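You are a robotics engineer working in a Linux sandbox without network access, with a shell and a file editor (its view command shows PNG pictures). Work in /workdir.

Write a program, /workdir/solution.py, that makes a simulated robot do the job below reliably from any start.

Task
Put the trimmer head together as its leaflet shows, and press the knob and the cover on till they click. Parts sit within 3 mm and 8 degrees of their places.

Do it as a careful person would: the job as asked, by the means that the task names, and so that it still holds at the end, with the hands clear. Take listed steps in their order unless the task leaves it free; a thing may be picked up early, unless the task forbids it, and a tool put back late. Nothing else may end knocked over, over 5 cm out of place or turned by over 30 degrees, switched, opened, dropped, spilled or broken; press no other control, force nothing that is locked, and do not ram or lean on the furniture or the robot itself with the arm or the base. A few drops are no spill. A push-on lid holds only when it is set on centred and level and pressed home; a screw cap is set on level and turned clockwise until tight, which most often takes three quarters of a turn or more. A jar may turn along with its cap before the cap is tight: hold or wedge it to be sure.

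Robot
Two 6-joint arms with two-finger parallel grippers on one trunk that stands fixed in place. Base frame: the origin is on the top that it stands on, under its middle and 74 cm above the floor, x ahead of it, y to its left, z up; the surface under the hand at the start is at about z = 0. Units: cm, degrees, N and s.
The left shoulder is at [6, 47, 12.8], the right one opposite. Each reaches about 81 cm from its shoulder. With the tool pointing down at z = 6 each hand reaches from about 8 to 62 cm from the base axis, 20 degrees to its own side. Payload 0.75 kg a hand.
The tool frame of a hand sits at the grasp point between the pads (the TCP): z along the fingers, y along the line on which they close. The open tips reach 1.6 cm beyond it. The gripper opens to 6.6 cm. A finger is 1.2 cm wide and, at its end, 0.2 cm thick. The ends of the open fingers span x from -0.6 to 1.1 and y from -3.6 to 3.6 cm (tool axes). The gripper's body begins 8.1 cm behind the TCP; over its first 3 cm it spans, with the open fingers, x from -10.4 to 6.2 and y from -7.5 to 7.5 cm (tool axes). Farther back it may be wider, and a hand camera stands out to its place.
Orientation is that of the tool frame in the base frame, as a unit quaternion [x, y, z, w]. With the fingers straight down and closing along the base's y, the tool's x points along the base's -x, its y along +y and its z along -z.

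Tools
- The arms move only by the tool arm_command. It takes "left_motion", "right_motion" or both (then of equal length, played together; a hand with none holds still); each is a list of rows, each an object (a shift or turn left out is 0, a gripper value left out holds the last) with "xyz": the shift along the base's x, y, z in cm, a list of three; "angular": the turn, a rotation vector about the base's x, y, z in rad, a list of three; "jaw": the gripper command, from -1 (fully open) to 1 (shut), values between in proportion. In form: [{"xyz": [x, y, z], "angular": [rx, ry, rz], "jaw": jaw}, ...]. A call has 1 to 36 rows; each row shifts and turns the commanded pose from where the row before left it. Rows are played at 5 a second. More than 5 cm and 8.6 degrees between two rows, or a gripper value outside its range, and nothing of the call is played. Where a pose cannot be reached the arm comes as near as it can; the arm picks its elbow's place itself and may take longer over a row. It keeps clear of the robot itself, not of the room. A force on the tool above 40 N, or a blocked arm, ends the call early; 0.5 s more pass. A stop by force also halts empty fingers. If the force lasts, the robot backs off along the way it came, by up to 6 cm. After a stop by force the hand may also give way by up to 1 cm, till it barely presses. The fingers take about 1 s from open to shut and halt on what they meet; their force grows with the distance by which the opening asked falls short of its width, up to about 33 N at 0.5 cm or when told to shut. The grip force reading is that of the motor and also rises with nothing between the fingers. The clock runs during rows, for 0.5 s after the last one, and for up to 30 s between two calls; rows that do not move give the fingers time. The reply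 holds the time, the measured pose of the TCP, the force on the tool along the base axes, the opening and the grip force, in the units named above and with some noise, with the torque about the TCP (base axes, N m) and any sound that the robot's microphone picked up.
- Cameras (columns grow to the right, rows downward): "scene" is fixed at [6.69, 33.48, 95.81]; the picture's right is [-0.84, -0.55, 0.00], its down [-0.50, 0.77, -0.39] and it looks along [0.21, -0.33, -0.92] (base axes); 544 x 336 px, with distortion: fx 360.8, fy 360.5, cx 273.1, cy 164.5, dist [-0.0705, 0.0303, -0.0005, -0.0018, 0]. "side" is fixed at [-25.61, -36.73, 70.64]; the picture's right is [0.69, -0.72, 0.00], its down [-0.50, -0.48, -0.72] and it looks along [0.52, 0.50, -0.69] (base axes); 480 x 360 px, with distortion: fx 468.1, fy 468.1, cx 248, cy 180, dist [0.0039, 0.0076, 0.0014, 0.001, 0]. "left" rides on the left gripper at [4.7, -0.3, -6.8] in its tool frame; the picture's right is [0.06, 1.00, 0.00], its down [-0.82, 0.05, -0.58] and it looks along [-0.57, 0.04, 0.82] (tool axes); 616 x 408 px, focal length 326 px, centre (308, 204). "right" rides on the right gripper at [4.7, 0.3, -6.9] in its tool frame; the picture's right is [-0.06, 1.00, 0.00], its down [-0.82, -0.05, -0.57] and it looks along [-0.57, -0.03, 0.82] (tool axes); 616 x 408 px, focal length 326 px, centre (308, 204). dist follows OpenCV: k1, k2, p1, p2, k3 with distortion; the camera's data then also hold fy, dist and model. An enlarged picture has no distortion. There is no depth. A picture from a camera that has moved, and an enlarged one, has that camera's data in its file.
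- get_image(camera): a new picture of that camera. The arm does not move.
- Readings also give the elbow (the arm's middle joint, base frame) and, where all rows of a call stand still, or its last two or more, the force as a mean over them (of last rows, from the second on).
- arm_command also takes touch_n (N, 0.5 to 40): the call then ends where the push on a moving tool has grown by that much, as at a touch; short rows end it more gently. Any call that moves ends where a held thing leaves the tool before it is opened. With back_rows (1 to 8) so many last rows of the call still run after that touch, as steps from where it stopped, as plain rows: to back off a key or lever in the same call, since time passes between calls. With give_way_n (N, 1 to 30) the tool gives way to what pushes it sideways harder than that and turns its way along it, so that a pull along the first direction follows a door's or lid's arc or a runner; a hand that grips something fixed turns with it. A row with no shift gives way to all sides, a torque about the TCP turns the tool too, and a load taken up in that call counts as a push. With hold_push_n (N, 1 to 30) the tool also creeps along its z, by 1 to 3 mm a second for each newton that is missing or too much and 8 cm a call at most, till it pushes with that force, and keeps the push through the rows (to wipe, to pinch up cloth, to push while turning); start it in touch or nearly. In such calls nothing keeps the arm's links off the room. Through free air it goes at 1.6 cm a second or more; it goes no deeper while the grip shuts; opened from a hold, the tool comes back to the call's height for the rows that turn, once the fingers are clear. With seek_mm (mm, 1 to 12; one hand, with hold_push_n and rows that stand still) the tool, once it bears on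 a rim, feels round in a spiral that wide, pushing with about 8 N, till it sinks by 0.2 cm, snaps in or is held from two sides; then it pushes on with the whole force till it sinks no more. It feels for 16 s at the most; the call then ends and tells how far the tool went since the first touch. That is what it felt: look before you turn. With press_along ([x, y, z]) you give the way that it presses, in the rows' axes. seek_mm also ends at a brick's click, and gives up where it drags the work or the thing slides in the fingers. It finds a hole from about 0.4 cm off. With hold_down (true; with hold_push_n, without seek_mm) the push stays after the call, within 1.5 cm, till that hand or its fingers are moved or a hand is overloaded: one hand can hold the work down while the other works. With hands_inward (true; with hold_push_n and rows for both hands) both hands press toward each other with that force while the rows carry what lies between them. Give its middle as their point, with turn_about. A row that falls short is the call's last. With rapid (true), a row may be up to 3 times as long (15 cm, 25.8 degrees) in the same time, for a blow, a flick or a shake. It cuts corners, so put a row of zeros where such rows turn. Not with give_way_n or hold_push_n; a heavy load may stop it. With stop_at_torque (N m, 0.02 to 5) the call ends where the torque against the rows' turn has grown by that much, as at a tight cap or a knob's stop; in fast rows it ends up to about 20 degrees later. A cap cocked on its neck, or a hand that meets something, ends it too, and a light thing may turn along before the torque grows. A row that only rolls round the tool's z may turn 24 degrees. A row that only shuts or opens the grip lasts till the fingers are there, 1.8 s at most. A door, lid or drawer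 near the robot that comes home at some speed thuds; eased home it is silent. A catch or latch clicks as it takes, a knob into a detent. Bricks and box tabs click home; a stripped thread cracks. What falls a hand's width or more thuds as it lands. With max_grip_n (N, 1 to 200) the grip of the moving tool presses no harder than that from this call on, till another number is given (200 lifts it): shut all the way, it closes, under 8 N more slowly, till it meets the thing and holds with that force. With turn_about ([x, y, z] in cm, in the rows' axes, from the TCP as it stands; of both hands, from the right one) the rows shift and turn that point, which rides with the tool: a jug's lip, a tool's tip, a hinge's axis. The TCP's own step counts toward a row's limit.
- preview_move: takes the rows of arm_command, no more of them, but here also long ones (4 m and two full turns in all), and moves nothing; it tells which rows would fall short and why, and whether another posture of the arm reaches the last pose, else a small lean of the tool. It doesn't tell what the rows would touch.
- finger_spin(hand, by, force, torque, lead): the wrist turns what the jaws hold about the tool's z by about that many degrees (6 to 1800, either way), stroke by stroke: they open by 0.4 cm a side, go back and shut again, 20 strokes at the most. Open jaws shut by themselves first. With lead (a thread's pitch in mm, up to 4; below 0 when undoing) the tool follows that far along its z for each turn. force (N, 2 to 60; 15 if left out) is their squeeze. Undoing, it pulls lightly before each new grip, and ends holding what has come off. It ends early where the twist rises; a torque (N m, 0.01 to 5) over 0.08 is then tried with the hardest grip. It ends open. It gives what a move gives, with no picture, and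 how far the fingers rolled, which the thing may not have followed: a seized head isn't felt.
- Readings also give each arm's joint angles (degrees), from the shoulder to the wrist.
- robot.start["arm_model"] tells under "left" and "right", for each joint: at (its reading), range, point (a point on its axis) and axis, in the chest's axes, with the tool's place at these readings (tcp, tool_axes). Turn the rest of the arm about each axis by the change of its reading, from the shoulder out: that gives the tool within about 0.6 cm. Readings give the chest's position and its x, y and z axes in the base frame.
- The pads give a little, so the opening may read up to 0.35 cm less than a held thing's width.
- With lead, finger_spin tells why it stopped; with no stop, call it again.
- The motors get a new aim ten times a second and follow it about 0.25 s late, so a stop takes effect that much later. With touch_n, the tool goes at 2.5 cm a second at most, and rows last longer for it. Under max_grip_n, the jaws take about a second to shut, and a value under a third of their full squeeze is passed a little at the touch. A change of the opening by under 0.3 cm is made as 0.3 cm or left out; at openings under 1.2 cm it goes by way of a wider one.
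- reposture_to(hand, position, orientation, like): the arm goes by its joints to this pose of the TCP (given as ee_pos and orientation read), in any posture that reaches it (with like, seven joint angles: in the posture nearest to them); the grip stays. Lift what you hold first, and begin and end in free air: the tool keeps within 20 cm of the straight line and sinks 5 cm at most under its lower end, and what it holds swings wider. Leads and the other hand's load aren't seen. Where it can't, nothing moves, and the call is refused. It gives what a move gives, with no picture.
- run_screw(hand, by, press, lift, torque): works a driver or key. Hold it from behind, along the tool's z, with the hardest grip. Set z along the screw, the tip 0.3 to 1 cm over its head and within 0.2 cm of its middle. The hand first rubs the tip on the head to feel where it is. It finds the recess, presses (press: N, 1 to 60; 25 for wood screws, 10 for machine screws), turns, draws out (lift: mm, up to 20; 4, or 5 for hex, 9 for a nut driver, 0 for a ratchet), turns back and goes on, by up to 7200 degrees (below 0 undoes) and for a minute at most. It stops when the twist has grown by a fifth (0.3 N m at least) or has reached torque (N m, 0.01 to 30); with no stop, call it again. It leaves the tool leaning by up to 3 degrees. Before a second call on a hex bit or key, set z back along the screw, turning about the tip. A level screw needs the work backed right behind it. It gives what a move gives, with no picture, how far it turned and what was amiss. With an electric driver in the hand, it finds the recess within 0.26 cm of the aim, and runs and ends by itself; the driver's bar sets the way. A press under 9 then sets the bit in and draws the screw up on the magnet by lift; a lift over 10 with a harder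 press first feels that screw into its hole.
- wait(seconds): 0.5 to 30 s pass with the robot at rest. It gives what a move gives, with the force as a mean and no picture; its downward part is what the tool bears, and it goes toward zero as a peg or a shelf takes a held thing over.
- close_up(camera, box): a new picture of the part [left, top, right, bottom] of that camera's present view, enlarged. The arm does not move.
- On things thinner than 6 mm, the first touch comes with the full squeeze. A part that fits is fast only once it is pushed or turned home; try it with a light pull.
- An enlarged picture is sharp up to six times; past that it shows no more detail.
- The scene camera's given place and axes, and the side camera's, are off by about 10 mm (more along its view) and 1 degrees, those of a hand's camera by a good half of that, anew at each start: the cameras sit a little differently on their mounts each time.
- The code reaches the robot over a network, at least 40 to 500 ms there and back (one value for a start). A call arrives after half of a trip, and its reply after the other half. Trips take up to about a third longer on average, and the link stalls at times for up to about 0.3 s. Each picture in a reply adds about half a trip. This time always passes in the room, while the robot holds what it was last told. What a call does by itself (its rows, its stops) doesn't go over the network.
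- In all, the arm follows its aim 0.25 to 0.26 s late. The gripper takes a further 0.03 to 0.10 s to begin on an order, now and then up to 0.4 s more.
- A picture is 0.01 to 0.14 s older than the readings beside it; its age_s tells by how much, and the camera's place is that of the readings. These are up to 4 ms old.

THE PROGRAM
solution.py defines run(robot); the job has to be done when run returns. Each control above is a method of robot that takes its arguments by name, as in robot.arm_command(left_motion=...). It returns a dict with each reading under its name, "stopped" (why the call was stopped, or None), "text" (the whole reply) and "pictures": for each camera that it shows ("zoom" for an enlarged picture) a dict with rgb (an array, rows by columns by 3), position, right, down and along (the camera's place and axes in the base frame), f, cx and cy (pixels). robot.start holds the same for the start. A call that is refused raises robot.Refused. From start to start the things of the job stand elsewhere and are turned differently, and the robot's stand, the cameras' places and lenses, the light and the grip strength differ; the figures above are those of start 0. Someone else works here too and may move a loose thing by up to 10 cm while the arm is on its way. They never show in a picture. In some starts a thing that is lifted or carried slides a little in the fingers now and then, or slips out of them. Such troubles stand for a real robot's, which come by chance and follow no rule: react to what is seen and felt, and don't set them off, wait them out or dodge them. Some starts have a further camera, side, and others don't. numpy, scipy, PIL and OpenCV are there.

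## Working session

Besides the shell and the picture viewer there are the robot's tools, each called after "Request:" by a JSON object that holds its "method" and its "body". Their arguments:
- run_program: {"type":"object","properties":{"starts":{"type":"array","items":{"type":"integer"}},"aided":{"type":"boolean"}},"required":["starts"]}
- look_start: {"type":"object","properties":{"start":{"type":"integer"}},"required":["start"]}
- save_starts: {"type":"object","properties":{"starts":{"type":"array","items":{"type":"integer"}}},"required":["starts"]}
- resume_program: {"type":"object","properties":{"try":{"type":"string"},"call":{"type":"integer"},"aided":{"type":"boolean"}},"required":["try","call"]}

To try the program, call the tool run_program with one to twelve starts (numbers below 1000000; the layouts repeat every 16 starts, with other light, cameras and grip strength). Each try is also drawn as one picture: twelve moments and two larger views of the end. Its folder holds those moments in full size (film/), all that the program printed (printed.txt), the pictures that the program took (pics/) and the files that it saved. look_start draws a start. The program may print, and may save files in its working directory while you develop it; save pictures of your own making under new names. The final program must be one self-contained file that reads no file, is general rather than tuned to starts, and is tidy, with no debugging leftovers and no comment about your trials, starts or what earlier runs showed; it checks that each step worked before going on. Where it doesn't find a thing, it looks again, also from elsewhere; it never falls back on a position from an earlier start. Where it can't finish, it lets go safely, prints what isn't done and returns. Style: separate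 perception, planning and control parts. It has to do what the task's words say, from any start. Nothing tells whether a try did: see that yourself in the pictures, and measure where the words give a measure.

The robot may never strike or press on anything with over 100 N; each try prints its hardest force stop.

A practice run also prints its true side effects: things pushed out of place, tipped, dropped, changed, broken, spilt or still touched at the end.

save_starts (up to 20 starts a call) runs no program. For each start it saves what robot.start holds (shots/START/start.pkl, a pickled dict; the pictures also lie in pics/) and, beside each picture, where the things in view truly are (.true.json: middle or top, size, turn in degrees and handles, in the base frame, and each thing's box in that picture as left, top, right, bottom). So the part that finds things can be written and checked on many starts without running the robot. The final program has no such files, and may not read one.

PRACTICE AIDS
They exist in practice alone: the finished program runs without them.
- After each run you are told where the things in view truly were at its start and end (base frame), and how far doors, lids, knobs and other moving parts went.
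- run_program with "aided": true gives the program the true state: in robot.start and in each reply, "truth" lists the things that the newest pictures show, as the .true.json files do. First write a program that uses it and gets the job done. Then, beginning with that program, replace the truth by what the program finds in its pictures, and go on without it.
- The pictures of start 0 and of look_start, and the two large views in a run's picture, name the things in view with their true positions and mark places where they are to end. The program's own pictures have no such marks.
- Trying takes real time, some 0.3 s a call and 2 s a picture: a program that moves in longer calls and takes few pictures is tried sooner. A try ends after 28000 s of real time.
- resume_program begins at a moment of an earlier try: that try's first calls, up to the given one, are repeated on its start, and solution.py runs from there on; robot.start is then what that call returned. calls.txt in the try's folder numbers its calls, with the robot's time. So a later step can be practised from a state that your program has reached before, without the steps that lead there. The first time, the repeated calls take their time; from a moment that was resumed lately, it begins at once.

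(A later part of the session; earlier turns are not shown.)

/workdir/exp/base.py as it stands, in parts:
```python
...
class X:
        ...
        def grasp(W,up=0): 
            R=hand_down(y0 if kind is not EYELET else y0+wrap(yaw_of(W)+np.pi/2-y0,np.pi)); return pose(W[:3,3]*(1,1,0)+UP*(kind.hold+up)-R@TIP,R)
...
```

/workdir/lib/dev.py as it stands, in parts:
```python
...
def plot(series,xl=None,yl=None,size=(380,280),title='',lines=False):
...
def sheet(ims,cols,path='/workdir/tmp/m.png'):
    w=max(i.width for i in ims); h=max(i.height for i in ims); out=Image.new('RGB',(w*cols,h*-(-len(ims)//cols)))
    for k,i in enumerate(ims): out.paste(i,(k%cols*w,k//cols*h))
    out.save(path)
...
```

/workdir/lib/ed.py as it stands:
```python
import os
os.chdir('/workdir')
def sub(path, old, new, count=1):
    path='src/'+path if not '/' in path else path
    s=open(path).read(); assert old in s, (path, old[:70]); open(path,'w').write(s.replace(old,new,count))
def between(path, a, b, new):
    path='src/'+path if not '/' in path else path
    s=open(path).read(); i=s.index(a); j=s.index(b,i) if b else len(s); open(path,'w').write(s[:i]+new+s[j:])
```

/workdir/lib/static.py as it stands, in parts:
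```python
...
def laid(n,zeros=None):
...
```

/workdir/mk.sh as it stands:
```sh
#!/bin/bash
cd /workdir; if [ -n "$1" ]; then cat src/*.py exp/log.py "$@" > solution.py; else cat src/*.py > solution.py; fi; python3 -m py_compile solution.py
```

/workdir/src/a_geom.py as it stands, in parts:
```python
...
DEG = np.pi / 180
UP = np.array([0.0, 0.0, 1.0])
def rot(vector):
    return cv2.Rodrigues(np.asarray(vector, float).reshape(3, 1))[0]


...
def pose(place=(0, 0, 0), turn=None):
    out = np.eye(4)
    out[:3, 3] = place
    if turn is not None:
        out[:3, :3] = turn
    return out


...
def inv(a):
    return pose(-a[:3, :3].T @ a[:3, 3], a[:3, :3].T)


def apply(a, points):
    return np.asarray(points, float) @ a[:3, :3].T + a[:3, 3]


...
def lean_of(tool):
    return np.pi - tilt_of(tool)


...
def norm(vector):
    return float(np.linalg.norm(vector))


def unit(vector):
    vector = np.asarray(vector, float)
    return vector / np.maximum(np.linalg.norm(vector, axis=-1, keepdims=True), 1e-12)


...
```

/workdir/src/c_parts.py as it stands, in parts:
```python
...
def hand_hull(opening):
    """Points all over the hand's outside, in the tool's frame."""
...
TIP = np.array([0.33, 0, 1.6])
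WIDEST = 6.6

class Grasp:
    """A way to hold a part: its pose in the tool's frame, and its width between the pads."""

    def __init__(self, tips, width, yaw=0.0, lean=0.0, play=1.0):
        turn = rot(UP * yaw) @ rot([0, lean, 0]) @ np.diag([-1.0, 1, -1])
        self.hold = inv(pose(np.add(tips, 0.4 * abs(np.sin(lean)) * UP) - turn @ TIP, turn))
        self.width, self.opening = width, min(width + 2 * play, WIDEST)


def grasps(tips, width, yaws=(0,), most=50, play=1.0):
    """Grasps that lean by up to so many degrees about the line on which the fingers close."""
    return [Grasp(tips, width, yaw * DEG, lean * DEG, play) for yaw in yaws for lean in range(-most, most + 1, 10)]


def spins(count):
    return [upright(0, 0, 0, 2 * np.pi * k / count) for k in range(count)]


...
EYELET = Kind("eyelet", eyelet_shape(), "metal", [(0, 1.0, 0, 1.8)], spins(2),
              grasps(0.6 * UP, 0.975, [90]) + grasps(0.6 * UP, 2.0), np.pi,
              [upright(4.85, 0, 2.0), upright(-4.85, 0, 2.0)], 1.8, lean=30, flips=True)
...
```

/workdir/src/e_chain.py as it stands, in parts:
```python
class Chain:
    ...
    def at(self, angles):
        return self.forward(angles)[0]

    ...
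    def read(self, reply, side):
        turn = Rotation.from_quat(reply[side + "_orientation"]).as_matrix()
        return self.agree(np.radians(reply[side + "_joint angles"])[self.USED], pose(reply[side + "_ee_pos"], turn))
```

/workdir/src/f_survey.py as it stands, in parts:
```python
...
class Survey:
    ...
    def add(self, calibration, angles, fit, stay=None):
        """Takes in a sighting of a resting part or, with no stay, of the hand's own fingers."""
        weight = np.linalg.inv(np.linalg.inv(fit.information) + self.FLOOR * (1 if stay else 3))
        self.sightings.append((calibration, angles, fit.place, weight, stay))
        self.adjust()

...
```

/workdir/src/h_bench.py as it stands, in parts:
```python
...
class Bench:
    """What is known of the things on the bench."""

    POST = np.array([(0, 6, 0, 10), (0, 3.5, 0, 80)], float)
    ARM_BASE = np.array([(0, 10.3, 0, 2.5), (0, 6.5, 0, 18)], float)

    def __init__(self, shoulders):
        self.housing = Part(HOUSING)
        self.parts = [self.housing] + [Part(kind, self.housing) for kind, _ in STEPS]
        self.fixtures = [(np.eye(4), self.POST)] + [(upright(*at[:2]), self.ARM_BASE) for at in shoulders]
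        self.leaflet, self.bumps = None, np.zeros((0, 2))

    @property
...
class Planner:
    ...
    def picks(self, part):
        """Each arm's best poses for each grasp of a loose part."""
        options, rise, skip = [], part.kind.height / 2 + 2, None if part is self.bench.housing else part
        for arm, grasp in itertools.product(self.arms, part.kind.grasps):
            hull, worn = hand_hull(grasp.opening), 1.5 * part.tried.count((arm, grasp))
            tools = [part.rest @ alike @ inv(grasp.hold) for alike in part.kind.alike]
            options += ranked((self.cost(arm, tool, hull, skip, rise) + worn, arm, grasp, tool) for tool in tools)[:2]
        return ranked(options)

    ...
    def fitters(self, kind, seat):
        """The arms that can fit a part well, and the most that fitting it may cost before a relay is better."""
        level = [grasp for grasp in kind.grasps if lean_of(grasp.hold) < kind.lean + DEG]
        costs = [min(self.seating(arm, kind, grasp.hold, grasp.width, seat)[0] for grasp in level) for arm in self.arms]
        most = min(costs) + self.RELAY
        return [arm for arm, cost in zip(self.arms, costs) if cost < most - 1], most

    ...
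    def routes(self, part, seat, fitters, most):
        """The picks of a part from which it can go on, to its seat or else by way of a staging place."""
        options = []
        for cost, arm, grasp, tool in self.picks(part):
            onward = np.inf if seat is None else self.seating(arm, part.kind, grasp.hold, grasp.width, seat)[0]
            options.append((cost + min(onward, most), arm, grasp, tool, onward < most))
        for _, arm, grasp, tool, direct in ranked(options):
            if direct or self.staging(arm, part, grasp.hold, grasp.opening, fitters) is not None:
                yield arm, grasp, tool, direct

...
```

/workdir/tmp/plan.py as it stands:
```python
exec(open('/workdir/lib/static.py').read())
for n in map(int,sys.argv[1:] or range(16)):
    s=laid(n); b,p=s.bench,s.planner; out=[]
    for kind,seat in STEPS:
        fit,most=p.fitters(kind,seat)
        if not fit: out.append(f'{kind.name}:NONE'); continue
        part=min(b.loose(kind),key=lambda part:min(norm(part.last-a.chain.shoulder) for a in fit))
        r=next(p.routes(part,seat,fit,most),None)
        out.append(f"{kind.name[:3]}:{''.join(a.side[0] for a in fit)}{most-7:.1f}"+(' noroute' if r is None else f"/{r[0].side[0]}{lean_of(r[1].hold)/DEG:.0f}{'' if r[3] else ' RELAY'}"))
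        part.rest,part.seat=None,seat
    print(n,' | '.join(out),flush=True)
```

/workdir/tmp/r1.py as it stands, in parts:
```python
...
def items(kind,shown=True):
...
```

View /workdir/tmp/m.png

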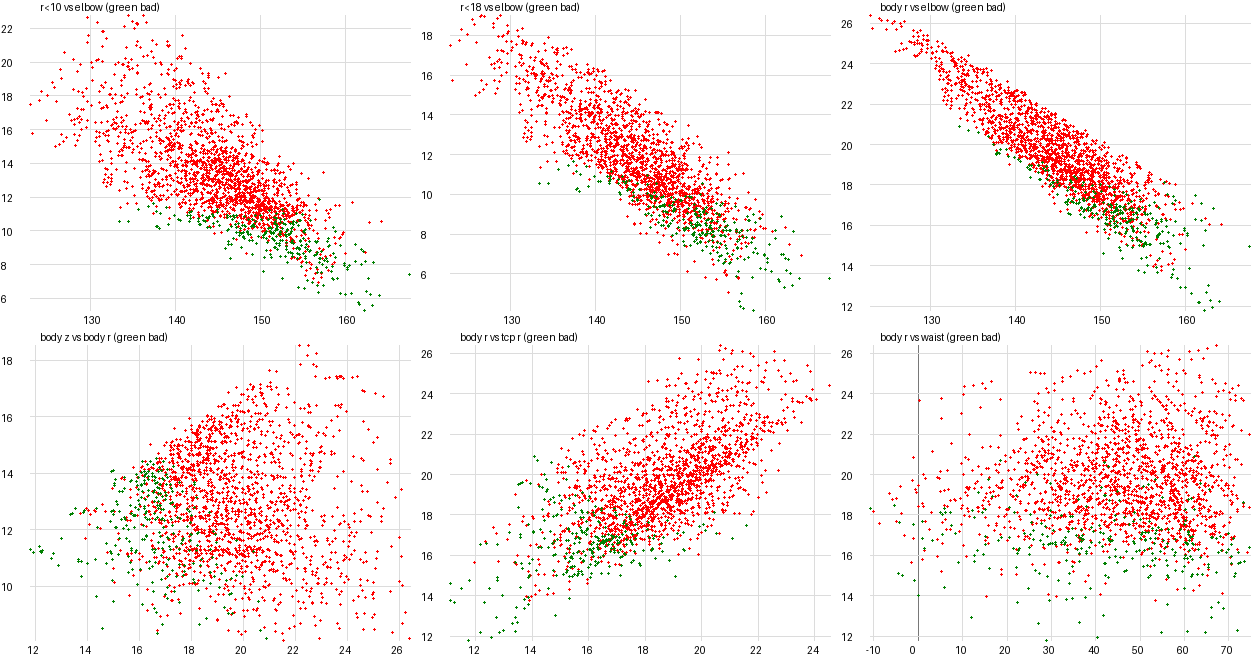

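```bash
cd /workdir && cat > tmp/prev2.py <<'EOF'
exec(open('/workdir/lib/static.py').read())
from scipy.optimize import differential_evolution
s=laid(5); arm=s.arms[0]; ch=arm.chain
good,bad=pickle.load(open('tmp/gb.pkl','rb'))
H=hand_hull(6.6)
def pts(q): 
    P=apply(ch.at(q),H)-ch.shoulder*(1,1,0); return np.hypot(P[:,0],P[:,1]),P[:,2]
G=np.array([pts(q) for q in good]);B=np.array([pts(q) for q in bad])
ims=[]
ims.append(plot([(G[:,0].ravel()[G[:,0].ravel()<16],G[:,1].ravel()[G[:,0].ravel()<16])],xl=(4,16),yl=(0,28),size=(500,500),title='hull points of good poses'))
fin=np.arange(len(H))<96
ims.append(plot([(G[:,0,fin][G[:,0,fin]<16],G[:,1,fin][G[:,0,fin]<16])],xl=(4,16),yl=(0,28),size=(500,500),title='fingers'))
sheet(ims,2)
low=[(norm(ch.at(q)[:2,3]-ch.shoulder[:2]),ch.at(q),q) for q in good if ch.at(q)[2,3]<3.0]
for r,T,q in sorted(low,key=lambda x:x[0])[:14]:
    out=unit(np.r_[T[:2,3]-ch.shoulder[:2],0]); print(round(r,1),T[2,3].round(1),'out in tool',(out@T[:3,:3]).round(2),'lean',round(lean_of(T)/DEG),(q/DEG).round())
EOF
python3 tmp/prev2.py
```

```text
12.0 2.9 out in tool [-0.95  0.08 -0.31] lean 42 [ 35.  -2. 148.  20.  72. -57.]
12.3 2.3 out in tool [ 0.9   0.23 -0.37] lean 47 [ 47.   6. 145.  20.  74. 140.]
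12.6 2.3 out in tool [-0.84  0.13 -0.53] lean 32 [ 19.  -2. 145.   1.  69. -10.]
12.7 2.6 out in tool [ 0.92  0.05 -0.39] lean 45 [ 47.   4. 145.  19.  74. 132.]
13.2 2.9 out in tool [ 0.9  -0.14 -0.41] lean 42 [ 47.   2. 144.  18.  74. 125.]
13.4 2.3 out in tool [-0.7   0.4  -0.59] lean 44 [ 54.   7. 139. -11.  76.   1.]
13.5 2.3 out in tool [ 0.86 -0.43 -0.28] lean 16 [ 64. -14. 151.  -1.  59. 155.]
13.8 2.3 out in tool [ 0.87 -0.29 -0.4 ] lean 26 [ 60.  -6. 146.   7.  65. 146.]
13.8 2.3 out in tool [ 0.7   0.29 -0.65] lean 41 [  59.    7.  138.   -3.   76. -148.]
13.9 2.3 out in tool [-1.    0.02 -0.08] lean 22 [ 65. -16. 155. -21.  57.  39.]
14.0 2.9 out in tool [-0.7   0.61 -0.38] lean 33 [ 51.  -3. 145.  15.  70. -76.]
14.1 2.7 out in tool [ 0.8  -0.54 -0.27] lean 15 [ 63. -14. 150.  -1.  60. 148.]
14.2 2.3 out in tool [-0.95 -0.3  -0.02] lean 30 [ 22. -13. 155.  28.  59. -36.]
14.2 2.3 out in tool [-0.82  0.08 -0.56] lean 40 [ 24.   6. 139.  10.  75. -32.]
```

View /workdir/tmp/m.png

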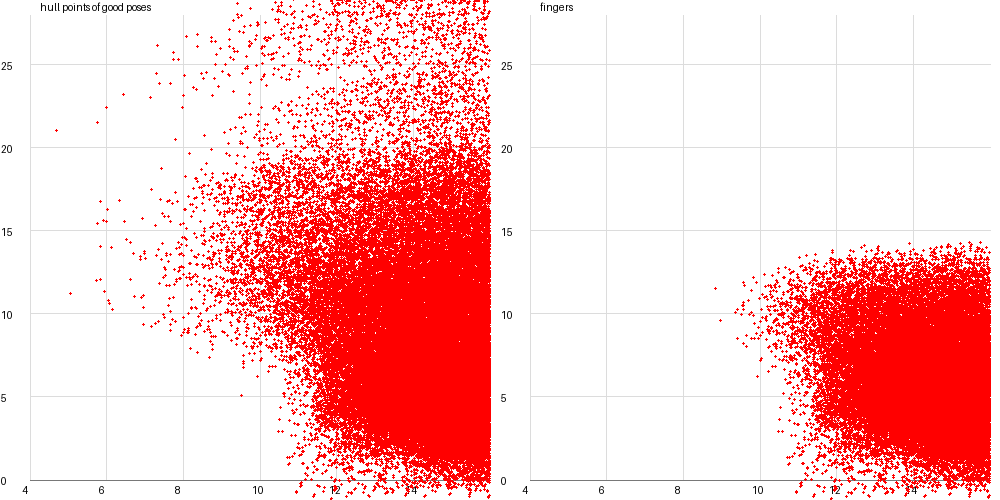

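```bash
cd /workdir && cat >> tmp/prev2.py <<'EOF'
groups=dict(fingers=slice(0,96),body=slice(96,126),back=slice(126,134),cam=slice(134,142),wrist=slice(142,150))
def ok(X,r1,z1,r2,z2,sl=slice(None)):
    r,z=X[:,0,sl],X[:,1,sl]
    return ~(((r<r1)&(z<z1))|((r<r2)&(z<z2))).any(1)
for k,sl in groups.items():
    m=np.where(G[:,1,sl]<20,G[:,0,sl],99).min(1); print(k,np.sort(m)[[0,3,10,30]].round(1))
for r1,z1,r2,z2 in [(10.3,2.5,6.5,18),(10.8,8,8,18),(11,8,9,18),(11,9,9.5,18),(11.3,10,10,18),(11.3,12,9.5,18),(11.5,12,9,20)]:
    print((r1,z1,r2,z2),'good kept',ok(G,r1,z1,r2,z2).mean().round(2),'bad passed',ok(B,r1,z1,r2,z2).mean().round(2))
EOF
python3 tmp/prev2.py | tail -12
```

```text
fingers [ 8.8  9.5  9.6 10.2]
body [7.2 7.6 8.  8.5]
back [5.1 5.8 6.5 7.9]
cam [7.2 7.5 8.2 9.2]
wrist [ 6.9  8.2  9.  10.1]
(10.3, 2.5, 6.5, 18) good kept 0.99 bad passed 0.89
(10.8, 8, 8, 18) good kept 0.94 bad passed 0.34
(11, 8, 9, 18) good kept 0.89 bad passed 0.13
(11, 9, 9.5, 18) good kept 0.83 bad passed 0.06
(11.3, 10, 10, 18) good kept 0.74 bad passed 0.01
(11.3, 12, 9.5, 18) good kept 0.7 bad passed 0.01
(11.5, 12, 9, 20) good kept 0.67 bad passed 0.0
```

```bash
cd /workdir && python3 - <<'EOF'
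import sys; sys.path.insert(0,'lib')
from ed import *
sub('src/h_bench.py','[(0, 10.3, 0, 2.5), (0, 6.5, 0, 18)]','[(0, 10.9, 0, 8), (0, 8.8, 0, 18)]')
f='src/c_parts.py'
between(f,'class Grasp:','def spins(count):','''class Grasp:
    """A way to hold a part: its pose in the tool's frame, its width between the pads, and how ill it suits."""

    def __init__(self, tips, width, yaw, lean, play, cost):
        turn = rot(UP * yaw) @ rot([0, lean, 0]) @ np.diag([-1.0, 1, -1])
        self.hold = inv(pose(np.add(tips, 0.4 * abs(np.sin(lean)) * UP) - turn @ TIP, turn))
        self.width, self.opening, self.cost = width, min(width + 2 * play, WIDEST), cost


def grasps(tips, width, yaws=(0,), most=50, play=1.0, cost=0.0):
    """Grasps that lean by up to so many degrees about the line on which the fingers close."""
    return [Grasp(tips, width, yaw * DEG, lean * DEG, play, cost) for yaw in yaws for lean in range(-most, most + 1, 10)]


''')
sub(f,'grasps(0.6 * UP, 0.975, [90]) + grasps(0.6 * UP, 2.0), np.pi,','grasps(0.6 * UP, 0.975, [90]) + grasps(0.6 * UP, 2.0) + grasps(0.6 * UP, 1.15, [72, 108], cost=12), np.pi,')
sub('src/h_bench.py','hull, worn = hand_hull(grasp.opening), 1.5 * part.tried.count((arm, grasp))','hull, extra = hand_hull(grasp.opening), grasp.cost + 1.5 * part.tried.count((arm, grasp))')
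sub('src/h_bench.py','skip, rise) + worn,','skip, rise) + extra,')
sub('src/h_bench.py','if lean_of(grasp.hold) < kind.lean + DEG]','if lean_of(grasp.hold) < kind.lean + DEG and not grasp.cost]')
sub('src/h_bench.py','onward = np.inf if seat is None else self','onward = np.inf if seat is None or grasp.cost else self')
EOF
python3 tmp/plan.py 5 9 & python3 tmp/plan.py 15 11; wait; ./mk.sh exp/dbg.py
```

```text
15 eyelet:NONE | eye:lr4.4/r0 | hub:r4.3/l10 RELAY | spr:lr4.1/l20 | spo:lr3.0/r20 | kno:lr4.0/l30 RELAY | cov:lr4.7/r20
5 eye:lr4.8/l20 RELAY | eye:lr4.8/l0 | hub:lr3.3/l10 | spr:lr3.3/l0 | spo:lr2.3/l0 | kno:lr3.4/r30 RELAY | cov:lr3.9/r0
11 eye:lr4.7/l0 | eye:l4.7/l0 | hub:lr3.4/l0 | spr:lr3.3/l10 | spo:lr2.3/l0 | kno:lr3.4/r10 | cov:lr3.8/r10
9 eye:lr4.4/r10 RELAY | eye:r7.4/l0 RELAY | hub:lr5.5/r10 | spr:lr4.1/r10 | spo:lr3.0/l20 | kno:lr4.0/r10 | cov:lr4.6/r30 RELAY
```

Request:
{"method": "run_program", "body": {"starts": [2,3,5,9,12,15], "aided": true}}

```text
start 2: the program ran to its end; ended at 715 s after 456 calls; force stops 0; side effects: none; picture: runs/029_start2/film.png
truly, at the start (base frame, cm): trimmer head housing middle [27.5, 14.1, 1.9], turned 107.0 degrees; line eyelet middle [37.1, 15.0, 0.9], turned 150.0 degrees; line eyelet middle [17.0, 12.4, 0.9], turned 18.0 degrees; drive hub middle [9.1, 10.2, 1.1], turned 144.0 degrees; bump spring middle [39.4, 19.0, 1.3], turned 98.0 degrees; wound spool middle [24.4, 32.1, 2.2], turned -166.0 degrees; bump knob middle [11.5, -4.1, 1.4], turned 6.0 degrees; spool cover middle [36.9, -4.5, 1.3], turned 116.0 degrees; trimmer head leaflet middle [59.5, 15.7, 13.3], turned -96.0 degrees
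truly, at the end (base frame, cm): trimmer head housing middle [27.0, 14.6, 1.9], turned 108.0 degrees; line eyelet middle [25.4, 19.3, 2.9], turned 108.0 degrees; line eyelet middle [28.4, 10.0, 2.9], turned -72.0 degrees; wound spool middle [26.9, 14.6, 3.1], turned -178.0 degrees; bump knob middle [26.9, 14.6, 5.0], turned 24.0 degrees; spool cover middle [27.0, 14.6, 4.3], turned 109.0 degrees
Taking a step up again: the eyelet is not where it was
The trimmer head is together.
calls 457 clock 715.0 cpu 110 zeros [ 0.2  0.2  0.4 -1.  -0.7 -1.1] [-0.1 -0.1  0.3  0.9 -1.3  1.8]

start 3: the program ran to its end; ended at 673 s after 423 calls; force stops 0; side effects: none; picture: runs/029_start3/film.png
truly, at the start (base frame, cm): trimmer head housing middle [40.8, -4.6, 1.9], turned 178.0 degrees; line eyelet middle [22.6, -9.1, 0.9], turned 179.0 degrees; line eyelet middle [35.5, 4.9, 0.9], turned -107.0 degrees; drive hub middle [42.9, 27.3, 1.1], turned 147.0 degrees; bump spring middle [49.2, 6.8, 1.3], turned 96.0 degrees; wound spool middle [27.1, 17.8, 2.2], turned 86.0 degrees; bump knob middle [41.6, -42.2, 1.4], turned 139.0 degrees; spool cover middle [37.7, -19.3, 1.3], turned -138.0 degrees; trimmer head leaflet middle [62.8, -5.2, 13.3], turned -93.0 degrees
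truly, at the end (base frame, cm): trimmer head housing middle [40.6, -4.5, 1.9], turned 176.0 degrees; line eyelet middle [45.5, -4.9, 2.9], turned 176.0 degrees; line eyelet middle [35.8, -4.2, 2.9], turned 176.0 degrees; drive hub middle [40.6, -4.6, 1.5], turned 115.0 degrees; bump spring middle [40.6, -4.6, 3.1], turned 92.0 degrees; wound spool middle [40.6, -4.6, 3.1], turned 97.0 degrees; bump knob middle [40.6, -4.6, 5.0], turned -165.0 degrees; spool cover middle [40.6, -4.5, 4.3], turned 176.0 degrees
The trimmer head is together.
calls 424 clock 519.4 cpu 110 zeros [-0.4 -0.1  0.5  0.6 -0.3  2.3] [-0.1 -0.2  0.4  1.6 -1.2  1.9]

start 5: the program ran to its end; ended at 980 s after 439 calls; force stops 0; side effects: none; picture: runs/029_start5/film.png
truly, at the start (base frame, cm): trimmer head housing middle [24.9, -1.3, 1.9], turned -89.0 degrees; line eyelet middle [7.3, 33.9, 0.9], turned -162.0 degrees; line eyelet middle [20.6, 29.6, 0.9], turned 68.0 degrees; drive hub middle [14.8, 12.7, 1.1], turned -58.0 degrees; bump spring middle [22.6, 10.1, 1.3], turned -134.0 degrees; wound spool middle [31.2, 19.5, 2.2], turned -58.0 degrees; bump knob middle [8.6, -3.6, 1.4], turned -91.0 degrees; spool cover middle [28.1, -16.3, 1.3], turned 67.0 degrees; trimmer head leaflet middle [52.6, 9.1, 13.3], turned -95.0 degrees
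truly, at the end (base frame, cm): trimmer head housing middle [24.2, -0.9, 1.9], turned -90.0 degrees; line eyelet middle [24.2, 4.0, 2.9], turned -90.0 degrees; line eyelet middle [24.2, -5.8, 2.9], turned 90.0 degrees; wound spool middle [24.1, -1.0, 3.1], turned -88.0 degrees; bump knob middle [8.6, -3.6, 1.4], turned -91.0 degrees; spool cover middle [28.1, -16.3, 1.3], turned 67.0 degrees
Taking a step up again: the eyelet is not where it was
Taking a step up again: the spool slipped out of the fingers
Giving up: the housing is nowhere to be seen
Not fitted: spool, knob, cover
calls 440 clock 974.4 cpu 81 zeros [-0.3 -0.  -0.3  1.6 -0.7 -0.7] [-0.3 -0.1  0.   1.1 -1.2 -2.8]

start 9: the program ran to its end; ended at 911 s after 482 calls; force stops 0; side effects: none; picture: runs/029_start9/film.png
truly, at the start (base frame, cm): trimmer head housing middle [17.0, -6.2, 1.9], turned 37.0 degrees; line eyelet middle [24.6, 22.7, 0.9], turned 103.0 degrees; line eyelet middle [12.5, -17.2, 0.9], turned 162.0 degrees; drive hub middle [22.9, 4.7, 1.1], turned -99.0 degrees; bump spring middle [27.6, -21.3, 1.3], turned -51.0 degrees; wound spool middle [8.4, 17.8, 2.2], turned 153.0 degrees; bump knob middle [20.1, -18.1, 1.4], turned -174.0 degrees; spool cover middle [3.3, -29.9, 1.3], turned -131.0 degrees; trimmer line spool middle [59.4, 34.0, 58.2], turned -86.0 degrees
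truly, at the end (base frame, cm): trimmer head housing middle [16.4, -6.5, 1.9], turned 35.0 degrees; line eyelet middle [20.4, -3.7, 2.9], turned 35.0 degrees; line eyelet middle [12.5, -9.3, 2.9], turned -145.0 degrees; wound spool middle [16.5, -6.5, 3.1], turned 158.0 degrees; bump knob middle [16.5, -6.5, 5.0], turned 177.0 degrees; spool cover middle [16.4, -6.5, 4.3], turned -144.0 degrees; trimmer line spool middle [59.4, 34.0, 58.2], turned -86.0 degrees
The trimmer head is together.
calls 483 clock 681.1 cpu 128 zeros [-0.  -0.  -0.1 -0.2  2.5 -0.1] [ 1.3  0.1 -0.2 -2.4  1.1  1.9]

start 12: the program ran to its end; ended at 859 s after 457 calls; force stops 0; side effects: none; picture: runs/029_start12/film.png
truly, at the start (base frame, cm): trimmer head housing middle [34.1, 4.0, 1.9], turned -91.0 degrees; line eyelet middle [28.0, -10.7, 0.9], turned 64.0 degrees; line eyelet middle [18.0, 14.3, 0.9], turned -79.0 degrees; drive hub middle [14.3, 19.4, 1.1], turned 172.0 degrees; bump spring middle [32.1, -6.5, 1.3], turned -105.0 degrees; wound spool middle [24.2, 29.4, 2.2], turned 172.0 degrees; bump knob middle [11.5, -12.2, 1.4], turned 117.0 degrees; spool cover middle [50.2, -23.8, 1.3], turned -173.0 degrees; trimmer head leaflet middle [61.3, 8.5, 13.3], turned -72.0 degrees
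truly, at the end (base frame, cm): trimmer head housing middle [33.9, 4.1, 1.9], turned -93.0 degrees; line eyelet middle [34.1, 8.9, 2.9], turned 87.0 degrees; line eyelet middle [33.6, -0.7, 2.9], turned -93.0 degrees; drive hub middle [33.9, 4.1, 1.5], turned 147.0 degrees; bump spring middle [33.8, 4.0, 3.1], turned -105.0 degrees; wound spool middle [33.8, 4.1, 3.1], turned 153.0 degrees; bump knob middle [33.8, 4.1, 5.0], turned 54.0 degrees; spool cover middle [33.9, 4.1, 4.3], turned -92.0 degrees
Taking a step up again: the eyelet is not where it was
The trimmer head is together.
calls 458 clock 664.3 cpu 115 zeros [-0.6 -0.  -0.2  3.3 -1.5 -2.3] [ 0.1 -0.1  0.2 -1.8 -0.   0.2]

start 15: the program ran to its end; ended at 839 s after 504 calls; force stops 0; side effects: none; picture: runs/029_start15/film.png
truly, at the start (base frame, cm): trimmer head housing middle [16.7, -9.3, 1.9], turned 174.0 degrees; line eyelet middle [34.2, -4.2, 0.9], turned 166.0 degrees; line eyelet middle [31.2, -10.5, 0.9], turned -176.0 degrees; drive hub middle [11.3, 21.3, 1.1], turned 9.0 degrees; bump spring middle [24.3, 24.9, 1.3], turned -109.0 degrees; wound spool middle [24.3, 14.0, 2.2], turned 24.0 degrees; bump knob middle [5.1, 11.6, 1.4], turned 139.0 degrees; spool cover middle [6.1, -28.8, 1.3], turned -95.0 degrees; trimmer head leaflet middle [53.1, 9.3, 13.3], turned -76.0 degrees
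truly, at the end (base frame, cm): trimmer head housing middle [34.0, -23.1, 1.9], turned 153.0 degrees; line eyelet middle [29.7, -20.9, 2.9], turned 153.0 degrees; line eyelet middle [38.3, -25.3, 2.9], turned 153.0 degrees; wound spool middle [33.9, -23.1, 3.1], turned -18.0 degrees; bump knob middle [33.9, -23.1, 5.0], turned -172.0 degrees; spool cover middle [34.0, -23.1, 4.3], turned -28.0 degrees
The trimmer head is together.
calls 505 clock 695.5 cpu 127 zeros [ 0.4 -0.2  0.2 -1.4 -2.8  2.7] [-0.7 -0.6  0.6  3.  -2.9  3.3]
```

```bash
cd /workdir && grep -n "TAKE left spool" runs/029_start5/notes.txt; awk '/TAKE left spool/{p=1} p' runs/029_start5/notes.txt | head -90 | cut -c1-170; awk '/TAKE left spool/{p=1} p' runs/027_start11/notes.txt | sed -n 18,48p | cut -c1-170
```

```text
317:[294] TAKE left spool   cpu 63
[294] TAKE left spool   cpu 63
[295]     l 11r tip [31.58 19.5  12.26] w6.6 [4.9, -6.0, 0.3]  
[297]   find#118 l spool TRAC 0.78 n302 at [31.53 19.39 -0.01] yaw 0.0 d [-0.02 -0.12 -0.01] [ 0. -0.  0.]
[298]     l 7r tip [31.62 19.46  5.44] w5.39 [-0.3, -0.5, 3.1]  
[300]   find#119 l spool TRAC 0.79 n350 at [31.53 19.38  0.01] yaw 0.0 d [ 0.   -0.01  0.01] [0. 0. 0.]
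[301]     l 7r tip [31.59 19.44  3.02] w5.39 [-1.7, -0.2, 2.0]  
[303]   find#120 l spool TRAC 0.83 n378 at [31.5  19.38  0.01] yaw 0.0 d [-0.03 -0.    0.01] [0.1 0.  0. ]
[304]     l 6r tip [31.53 19.5   2.91] w3.29 [-0.1, 0.1, 4.3]  
[306]   find#121 l spool TRAC 0.83 n370 at [31.62 19.49  0.01] yaw 0.0 d [0.12 0.11 0.01] [ 0.1  0.  -0. ]
[307]     l 5r tip [31.48 19.58  4.22] w3.29 [0.3, -1.1, -5.3]  part [31.55 19.57  1.31] t0.2 y-0.2 
[307] FIT left  cpu 64
[307] PEER left  cpu 64
[308]     l 11r tip [31.04  5.04  9.82] w3.29 [-1.5, 2.9, -0.4]  part [31.1   4.98  6.91] t0.0 y-30.6 
[309]   find#122 l spool HELD 0.81 n309 at [31.1   5.    6.91] yaw -30.6 d [-0.   -0.07  0.  ] [-0.1 -0.1 -0. ]
[309]   find#123 l spool HELD 0.81 n309 at [31.1   5.    6.91] yaw -30.6 d [-0.   -0.07  0.  ] [-0.1 -0.1 -0. ]
[310]   find#124 l housing TRAC 0.81 n423 at [25.06 -0.86  0.02] yaw -90.8 d [0.   0.03 0.02] [ 0.1 -0.  -0.4]
[311]     l 7r tip [25.04 -0.71  9.83] w3.29 [-4.5, 12.7, -3.2]  part [25.09 -0.83  6.92] t0.1 y-30.8 
[312]     l 6r tip [25.05 -0.72  8.05] w3.29 [-0.4, 1.6, 0.8]  part [25.11 -0.84  5.14] t0.1 y-30.6 
[313]   find#125 l spool HELD 0.82 n305 at [25.11 -0.75  5.13] yaw -30.6 d [-0.01  0.    0.  ] [-0.   0.1  0. ]
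[313]   find#126 l spool HELD 0.82 n305 at [25.11 -0.75  5.13] yaw -30.6 d [-0.01  0.    0.  ] [-0.   0.1  0. ]
[314]   find#127 l housing TRAC 0.86 n71 at [25.05 -0.87  0.02] yaw -90.5 d [-0.01 -0.02  0.02] [-0.  -0.   0.4]
[315]     l 5r tip [25.07 -0.63  7.33] w3.29 [4.6, -9.3, 0.5]  part [25.13 -0.75  4.43] t0.0 y-30.7 
[316]     l 3r tip [25.06 -0.66  7.53] w3.29 [-2.2, 4.6, -4.3]  part [25.11 -0.78  4.63] t0.1 y-30.9 
[317]     l 3r tip [24.97 -0.68  7.56] w3.29 [-2.1, 2.3, -2.7]  part [25.01 -0.8   4.66] t0.3 y-30.7 
[318]     l 3r tip [25.   -0.74  7.58] w3.29 [-1.3, 2.6, -2.2]  part [25.04 -0.86  4.68] t0.3 y-31.0 
[319]     l 6r tip [25.02 -0.65  7.12] w3.29 [-2.2, 4.1, 0.4]  part [25.06 -0.77  4.22] t0.2 y-30.7 
[320]     l 6r tip [25.02 -0.74  6.82] w3.29 [-1.1, 1.6, -1.1]  part [25.07 -0.87  3.91] t0.3 y-30.9 
[321]     l 7r tip [25.13 -0.86  6.67] w3.29 [-0.8, 0.4, 1.6]  part [25.2  -1.    3.77] t0.6 y-30.6 
[322]     l 4r tip [24.91 -0.59  6.35] w3.29 [-2.0, 3.9, -0.1]  part [24.95 -0.68  3.45] t0.6 y-30.9 
[323]     l 7r tip [25.05 -0.72  5.98] w3.29 [3.0, -8.8, 0.6]  part [25.11 -0.85  3.08] t0.2 y-30.5 
[324]     l 7r tip [25.08 -0.74  5.73] w3.29 [-2.6, 5.9, -0.3]  part [25.14 -0.86  2.83] t0.1 y-30.7 
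[325]     l 6r tip [25.01 -0.69  5.22] w3.29 [4.2, -9.2, 0.0]  part [25.06 -0.82  2.32] t0.2 y-30.7 
[326]     l 7r tip [25.03 -0.78  5.18] w3.29 [-1.4, 2.7, 2.8]  part [25.09 -0.91  2.28] t0.3 y-30.8 
[327]     l 4r tip [24.95 -0.67  5.16] w3.29 [-1.8, 6.2, 3.2]  part [25.   -0.78  2.26] t0.2 y-30.9 
[328]     l 4r tip [24.95 -0.66  5.15] w3.29 [-2.0, 5.8, 2.1]  part [25.   -0.77  2.25] t0.2 y-30.9 
[328] REGRIP left cpu 66
[329]     l 6r tip [24.96 -0.6   5.17] w3.81 [-0.1, 2.1, 0.6]  
[330] SETBACK the spool slipped out of the fingers
[330] RECOVER cpu 66
[331]     l 6r tip [25.11 -0.78  5.24] w3.1 [2.8, -6.4, 0.9]  
[332]     l 7r tip [25.1  -0.78  8.11] w3.1 [2.7, -9.0, -1.9]  
[333]     r 6r tip [ 27.54 -46.89  26.38] w6.6 [1.0, -0.1, 0.1]  
[333] RUMMAGE spool cpu 66
[334]     l 5r tip [25.34  0.4  13.58] w6.6 [0.8, -2.9, -3.7]  
[336]   find#128 l housing TRAC 0.58 n889 at [24.48 -0.95 -0.02] yaw -89.7 d [-0.58 -0.09 -0.02] [-0.  -0.1  1.2]
[337]     l 5r tip [24.66  2.08 18.59] w6.6 [1.4, -1.6, -3.8]  
[338] SCAN left cpu 67
[339]   find#129 l spool REST 0.77 n522 at [24.45 -1.07  0.65] yaw -0.0 d [-0.05  0.18  0.65] [-0. -0. -0.]
[340]     l 4r tip [24.18  3.14 23.49] w6.6 [-6.0, 13.0, -6.9]  
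[341] SCAN left cpu 68
[341] OVERVIEW cpu 68
[342]     l 26r tip [27.72 47.13 26.34] w6.6 [3.5, -0.7, 3.5]  
[345]     r 15r tip [ 55.28 -29.36  23.25] w6.6 [-10.2, -4.1, -4.8]  
[346] SCAN right cpu 68
[347]     r 15r tip [ 27.76 -46.89  26.46] w6.6 [4.4, 1.6, 3.1]  
[348]     l 11r tip [27.73 25.24 23.44] w6.6 [-4.2, 3.9, -4.8]  
[349] SCAN left cpu 69
[350]     l 12r tip [27.64 47.04 26.41] w6.6 [3.2, -1.0, 2.4]  
[351]     r 11r tip [ 27.14 -25.25  23.65] w6.6 [-3.8, -4.2, -3.6]  
[352] SCAN right cpu 69
[353]     r 14r tip [40.22 -8.63 22.34] w6.6 [-3.0, -3.8, -2.1]  
[354] SCAN right cpu 69
[355]     r 20r tip [ 27.67 -46.97  26.34] w6.6 [4.8, 1.9, 3.8]  
[356]     l 15r tip [15.87 15.61 23.4 ] w6.6 [-2.1, 6.4, -4.1]  
[357] SCAN left cpu 70
[358]     l 19r tip [27.71 47.02 26.44] w6.6 [4.6, -0.7, 3.4]  
[359]     r 15r tip [ 17.34 -14.91  23.6 ] w6.6 [-1.7, -6.3, -4.4]  
[360] SCAN right cpu 70
[361]     r 19r tip [ 27.62 -46.99  26.47] w6.6 [5.0, 0.8, 3.7]  
[362]     l 12r tip [40.97 26.61 23.54] w6.6 [-6.9, 3.5, -2.8]  
[363] SCAN left cpu 70
[364]     l 13r tip [27.79 46.96 26.5 ] w6.6 [4.9, -1.2, 3.1]  
[365]     r 12r tip [ 40.15 -26.41  23.69] w6.6 [-7.4, -4.7, -4.7]  
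[366] SCAN right cpu 71
[367]     r 13r tip [ 27.73 -46.94  26.45] w6.6 [4.7, 1.4, 3.3]  
[368]     l 11r tip [16.47 35.98 23.59] w6.6 [2.3, -1.5, 1.9]  
[369] SCAN left cpu 71
[370]     l 11r tip [27.65 46.95 26.34] w6.6 [-3.6, -1.8, -3.7]  
[371]     r 15r tip [ 17.97 -35.87  23.72] w6.6 [1.3, 0.8, 3.6]  
[372] SCAN right cpu 71
[373]     r 15r tip [ 27.66 -46.97  26.25] w6.6 [-4.1, 1.5, -5.1]  
[374]     l 4r tip [26.19 43.46 23.64] w6.6 [3.8, 0.5, 3.4]  
[375] SCAN left cpu 72
[376]     r 5r tip [ 25.68 -43.02  23.66] w6.6 [2.6, 0.4, 1.9]  
[377] SCAN right cpu 72
[378]     r 4r tip [ 27.73 -46.91  26.28] w6.6 [-4.0, 0.8, -6.5]  
[379]     l 18r tip [24.74  1.69 18.64] w6.6 [0.3, -2.6, 1.8]  
[380] SCAN left cpu 72
[380] OVERVIEW cpu 72
[381]     l 26r tip [27.78 46.98 26.38] w6.6 [6.0, -0.9, 3.8]  
[358]   find#169 l spool TRAC 0.82 n545 at [42.79 43.37 -0.08] yaw 0.0 d [-0.02 -0.02 -0.08] [-0.  0.  0.]
[359]     l 6r tip [43.03 43.43  2.92] w3.33 [0.8, 0.4, -0.8]  
[361]   find#170 l spool TRAC 0.84 n504 at [42.85 43.51 -0.08] yaw 0.0 d [ 0.05  0.14 -0.08] [-0.  0. -0.]
[362]     l 5r tip [43.   43.43  4.23] w3.33 [1.4, 0.0, -4.5]  part [42.81 43.51  1.31] t0.2 y-0.1 
[362] FIT left  cpu 90
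[362] PEER left  cpu 90
[363] SETBACK the spool slipped out of the fingers
[363] RECOVER cpu 90
[364]     l 6r tip [40.73 28.86  6.78] w2.03 [-2.0, 0.8, 0.3]  
[365]     l 7r tip [40.56 28.9   9.62] w2.03 [0.4, -1.3, -3.3]  
[366]     r 6r tip [ 27.51 -47.19  26.78] w6.58 [0.1, 0.0, -0.4]  
[366] RUMMAGE spool cpu 90
[367]     l 12r tip [26.26  7.67 13.47] w6.58 [-3.6, 6.1, -1.4]  
[369]   find#171 l housing TRAC 0.84 n926 at [25.94  6.9  -0.01] yaw 146.5 d [-0.05  0.05 -0.01] [ 0.  -0.1 -0.1]
[370]   find#172 l spool PROP 0.45 n585 at [25.69  7.55  4.21] yaw 146.5 d [-0.25  0.65  3.26] [ 0.3  6.2 -0. ]
[371]     l 13r tip [39.1  30.38 18.51] w6.58 [7.0, -4.1, 1.6]  
[372] SCAN left cpu 92
[373]   find#173 l spool REST 0.80 n521 at [42.75 36.49 -0.05] yaw -0.0 d [-0.   -0.01 -0.05] [-0. -0. -0.]
[373] TAKE left spool   cpu 94
[374]     l 6r tip [42.68 36.47 12.24] w6.58 [-0.7, -0.2, 2.7]  
[376]   find#174 l spool TRAC 0.80 n406 at [42.75 36.45 -0.05] yaw -0.0 d [-0.   -0.04 -0.05] [-0. -0.  0.]
[377]     l 7r tip [42.82 36.41  5.17] w5.39 [-1.7, -0.1, 2.6]  
[379]   find#175 l spool TRAC 0.82 n511 at [42.74 36.44 -0.05] yaw -0.0 d [-0.01 -0.01 -0.05] [-0. -0.  0.]
[380]     l 7r tip [42.88 36.38  2.98] w5.39 [-0.7, -0.8, 1.3]  
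[381]     l 4r tip [42.91 36.37  2.93] w5.39 [1.1, -1.3, -0.6]  
[382]     l 4r tip [42.92 36.35  2.92] w5.39 [2.0, -1.3, -0.3]  
[383]     l 4r tip [42.85 36.4   2.87] w5.39 [1.8, -0.3, 0.0]  
[384]     l 4r tip [42.68 36.45  2.87] w5.39 [-1.5, 0.5, -0.9]  
[386]   find#176 l spool TRAC 0.82 n553 at [42.74 36.43 -0.06] yaw 0.0 d [-0.   -0.01 -0.06] [-0.  0.  0.]
[387]     l 6r tip [42.73 36.47  2.89] w3.31 [0.9, 0.1, 0.7]  
[389]   find#177 l spool TRAC 0.84 n521 at [42.77 36.48 -0.06] yaw -0.0 d [ 0.03  0.05 -0.06] [-0. -0. -0.]
```

```bash
cd /workdir && python3 - <<'EOF'
import pickle,re
for run in ('029_start5','027_start11'):
    L=pickle.load(open(f'runs/{run}/log.pkl','rb'))
    for i,e in enumerate(L):
        if e['r'].get('stopped') or 'heard' in e['r'].get('text',''): print(run,i,e['name'],{k:(len(v) if isinstance(v,list) else v) for k,v in e['kw'].items()},e['r'].get('stopped'),re.findall('heard.*',e['r']['text']))
EOF
cat lib/moves.py
```

```text
029_start5 329 arm_command {'left_motion': 6, 'max_grip_n': 15} stopped in row 1 (left hand): the held thing left the tool; the commanded pose is now the measured one []
027_start11 362 arm_command {'left_motion': 19} stopped in row 6 (left hand): the held thing left the tool; the commanded pose is now the measured one []
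027_start11 470 arm_command {'left_motion': 4} None ['heard: snap']
027_start11 521 arm_command {'right_motion': 4} None ['heard: snap']
import sys,pickle,glob,numpy as np
np.set_printoptions(precision=1,suppress=True,linewidth=200)
for d in sorted(glob.glob('/workdir/runs/'+sys.argv[1]+'*')):
    try: L=pickle.load(open(d+'/log.pkl','rb'))
    except Exception as e: print(d,e); continue
    print('==',d.split('/')[-1]); last={}; st=L[0]['r']
    for i,e in enumerate(L):
        r=e['r']
        if 'left_ee_pos' in r: st=r
        T=r.get('truth')
        if not T: continue
        if len(sys.argv)>2 and i<2: print(T)
        for t in T:
            nm=t['name']; p=np.array(t['centre'])
            olds=last.setdefault(nm,[])
            if olds and min(np.linalg.norm(p-o) for o in olds)>0.8:
                near=min(np.linalg.norm(p-np.array(st[s+'_ee_pos'])) for s in('left','right'))
                if near>3.5: print(' ',i,'t',st['clock'],nm,olds[-1],'->',p,'L',np.array(st['left_ee_pos']),'R',np.array(st['right_ee_pos']))
            if not olds or min(np.linalg.norm(p-o) for o in olds)>0.3: olds.append(p)
```

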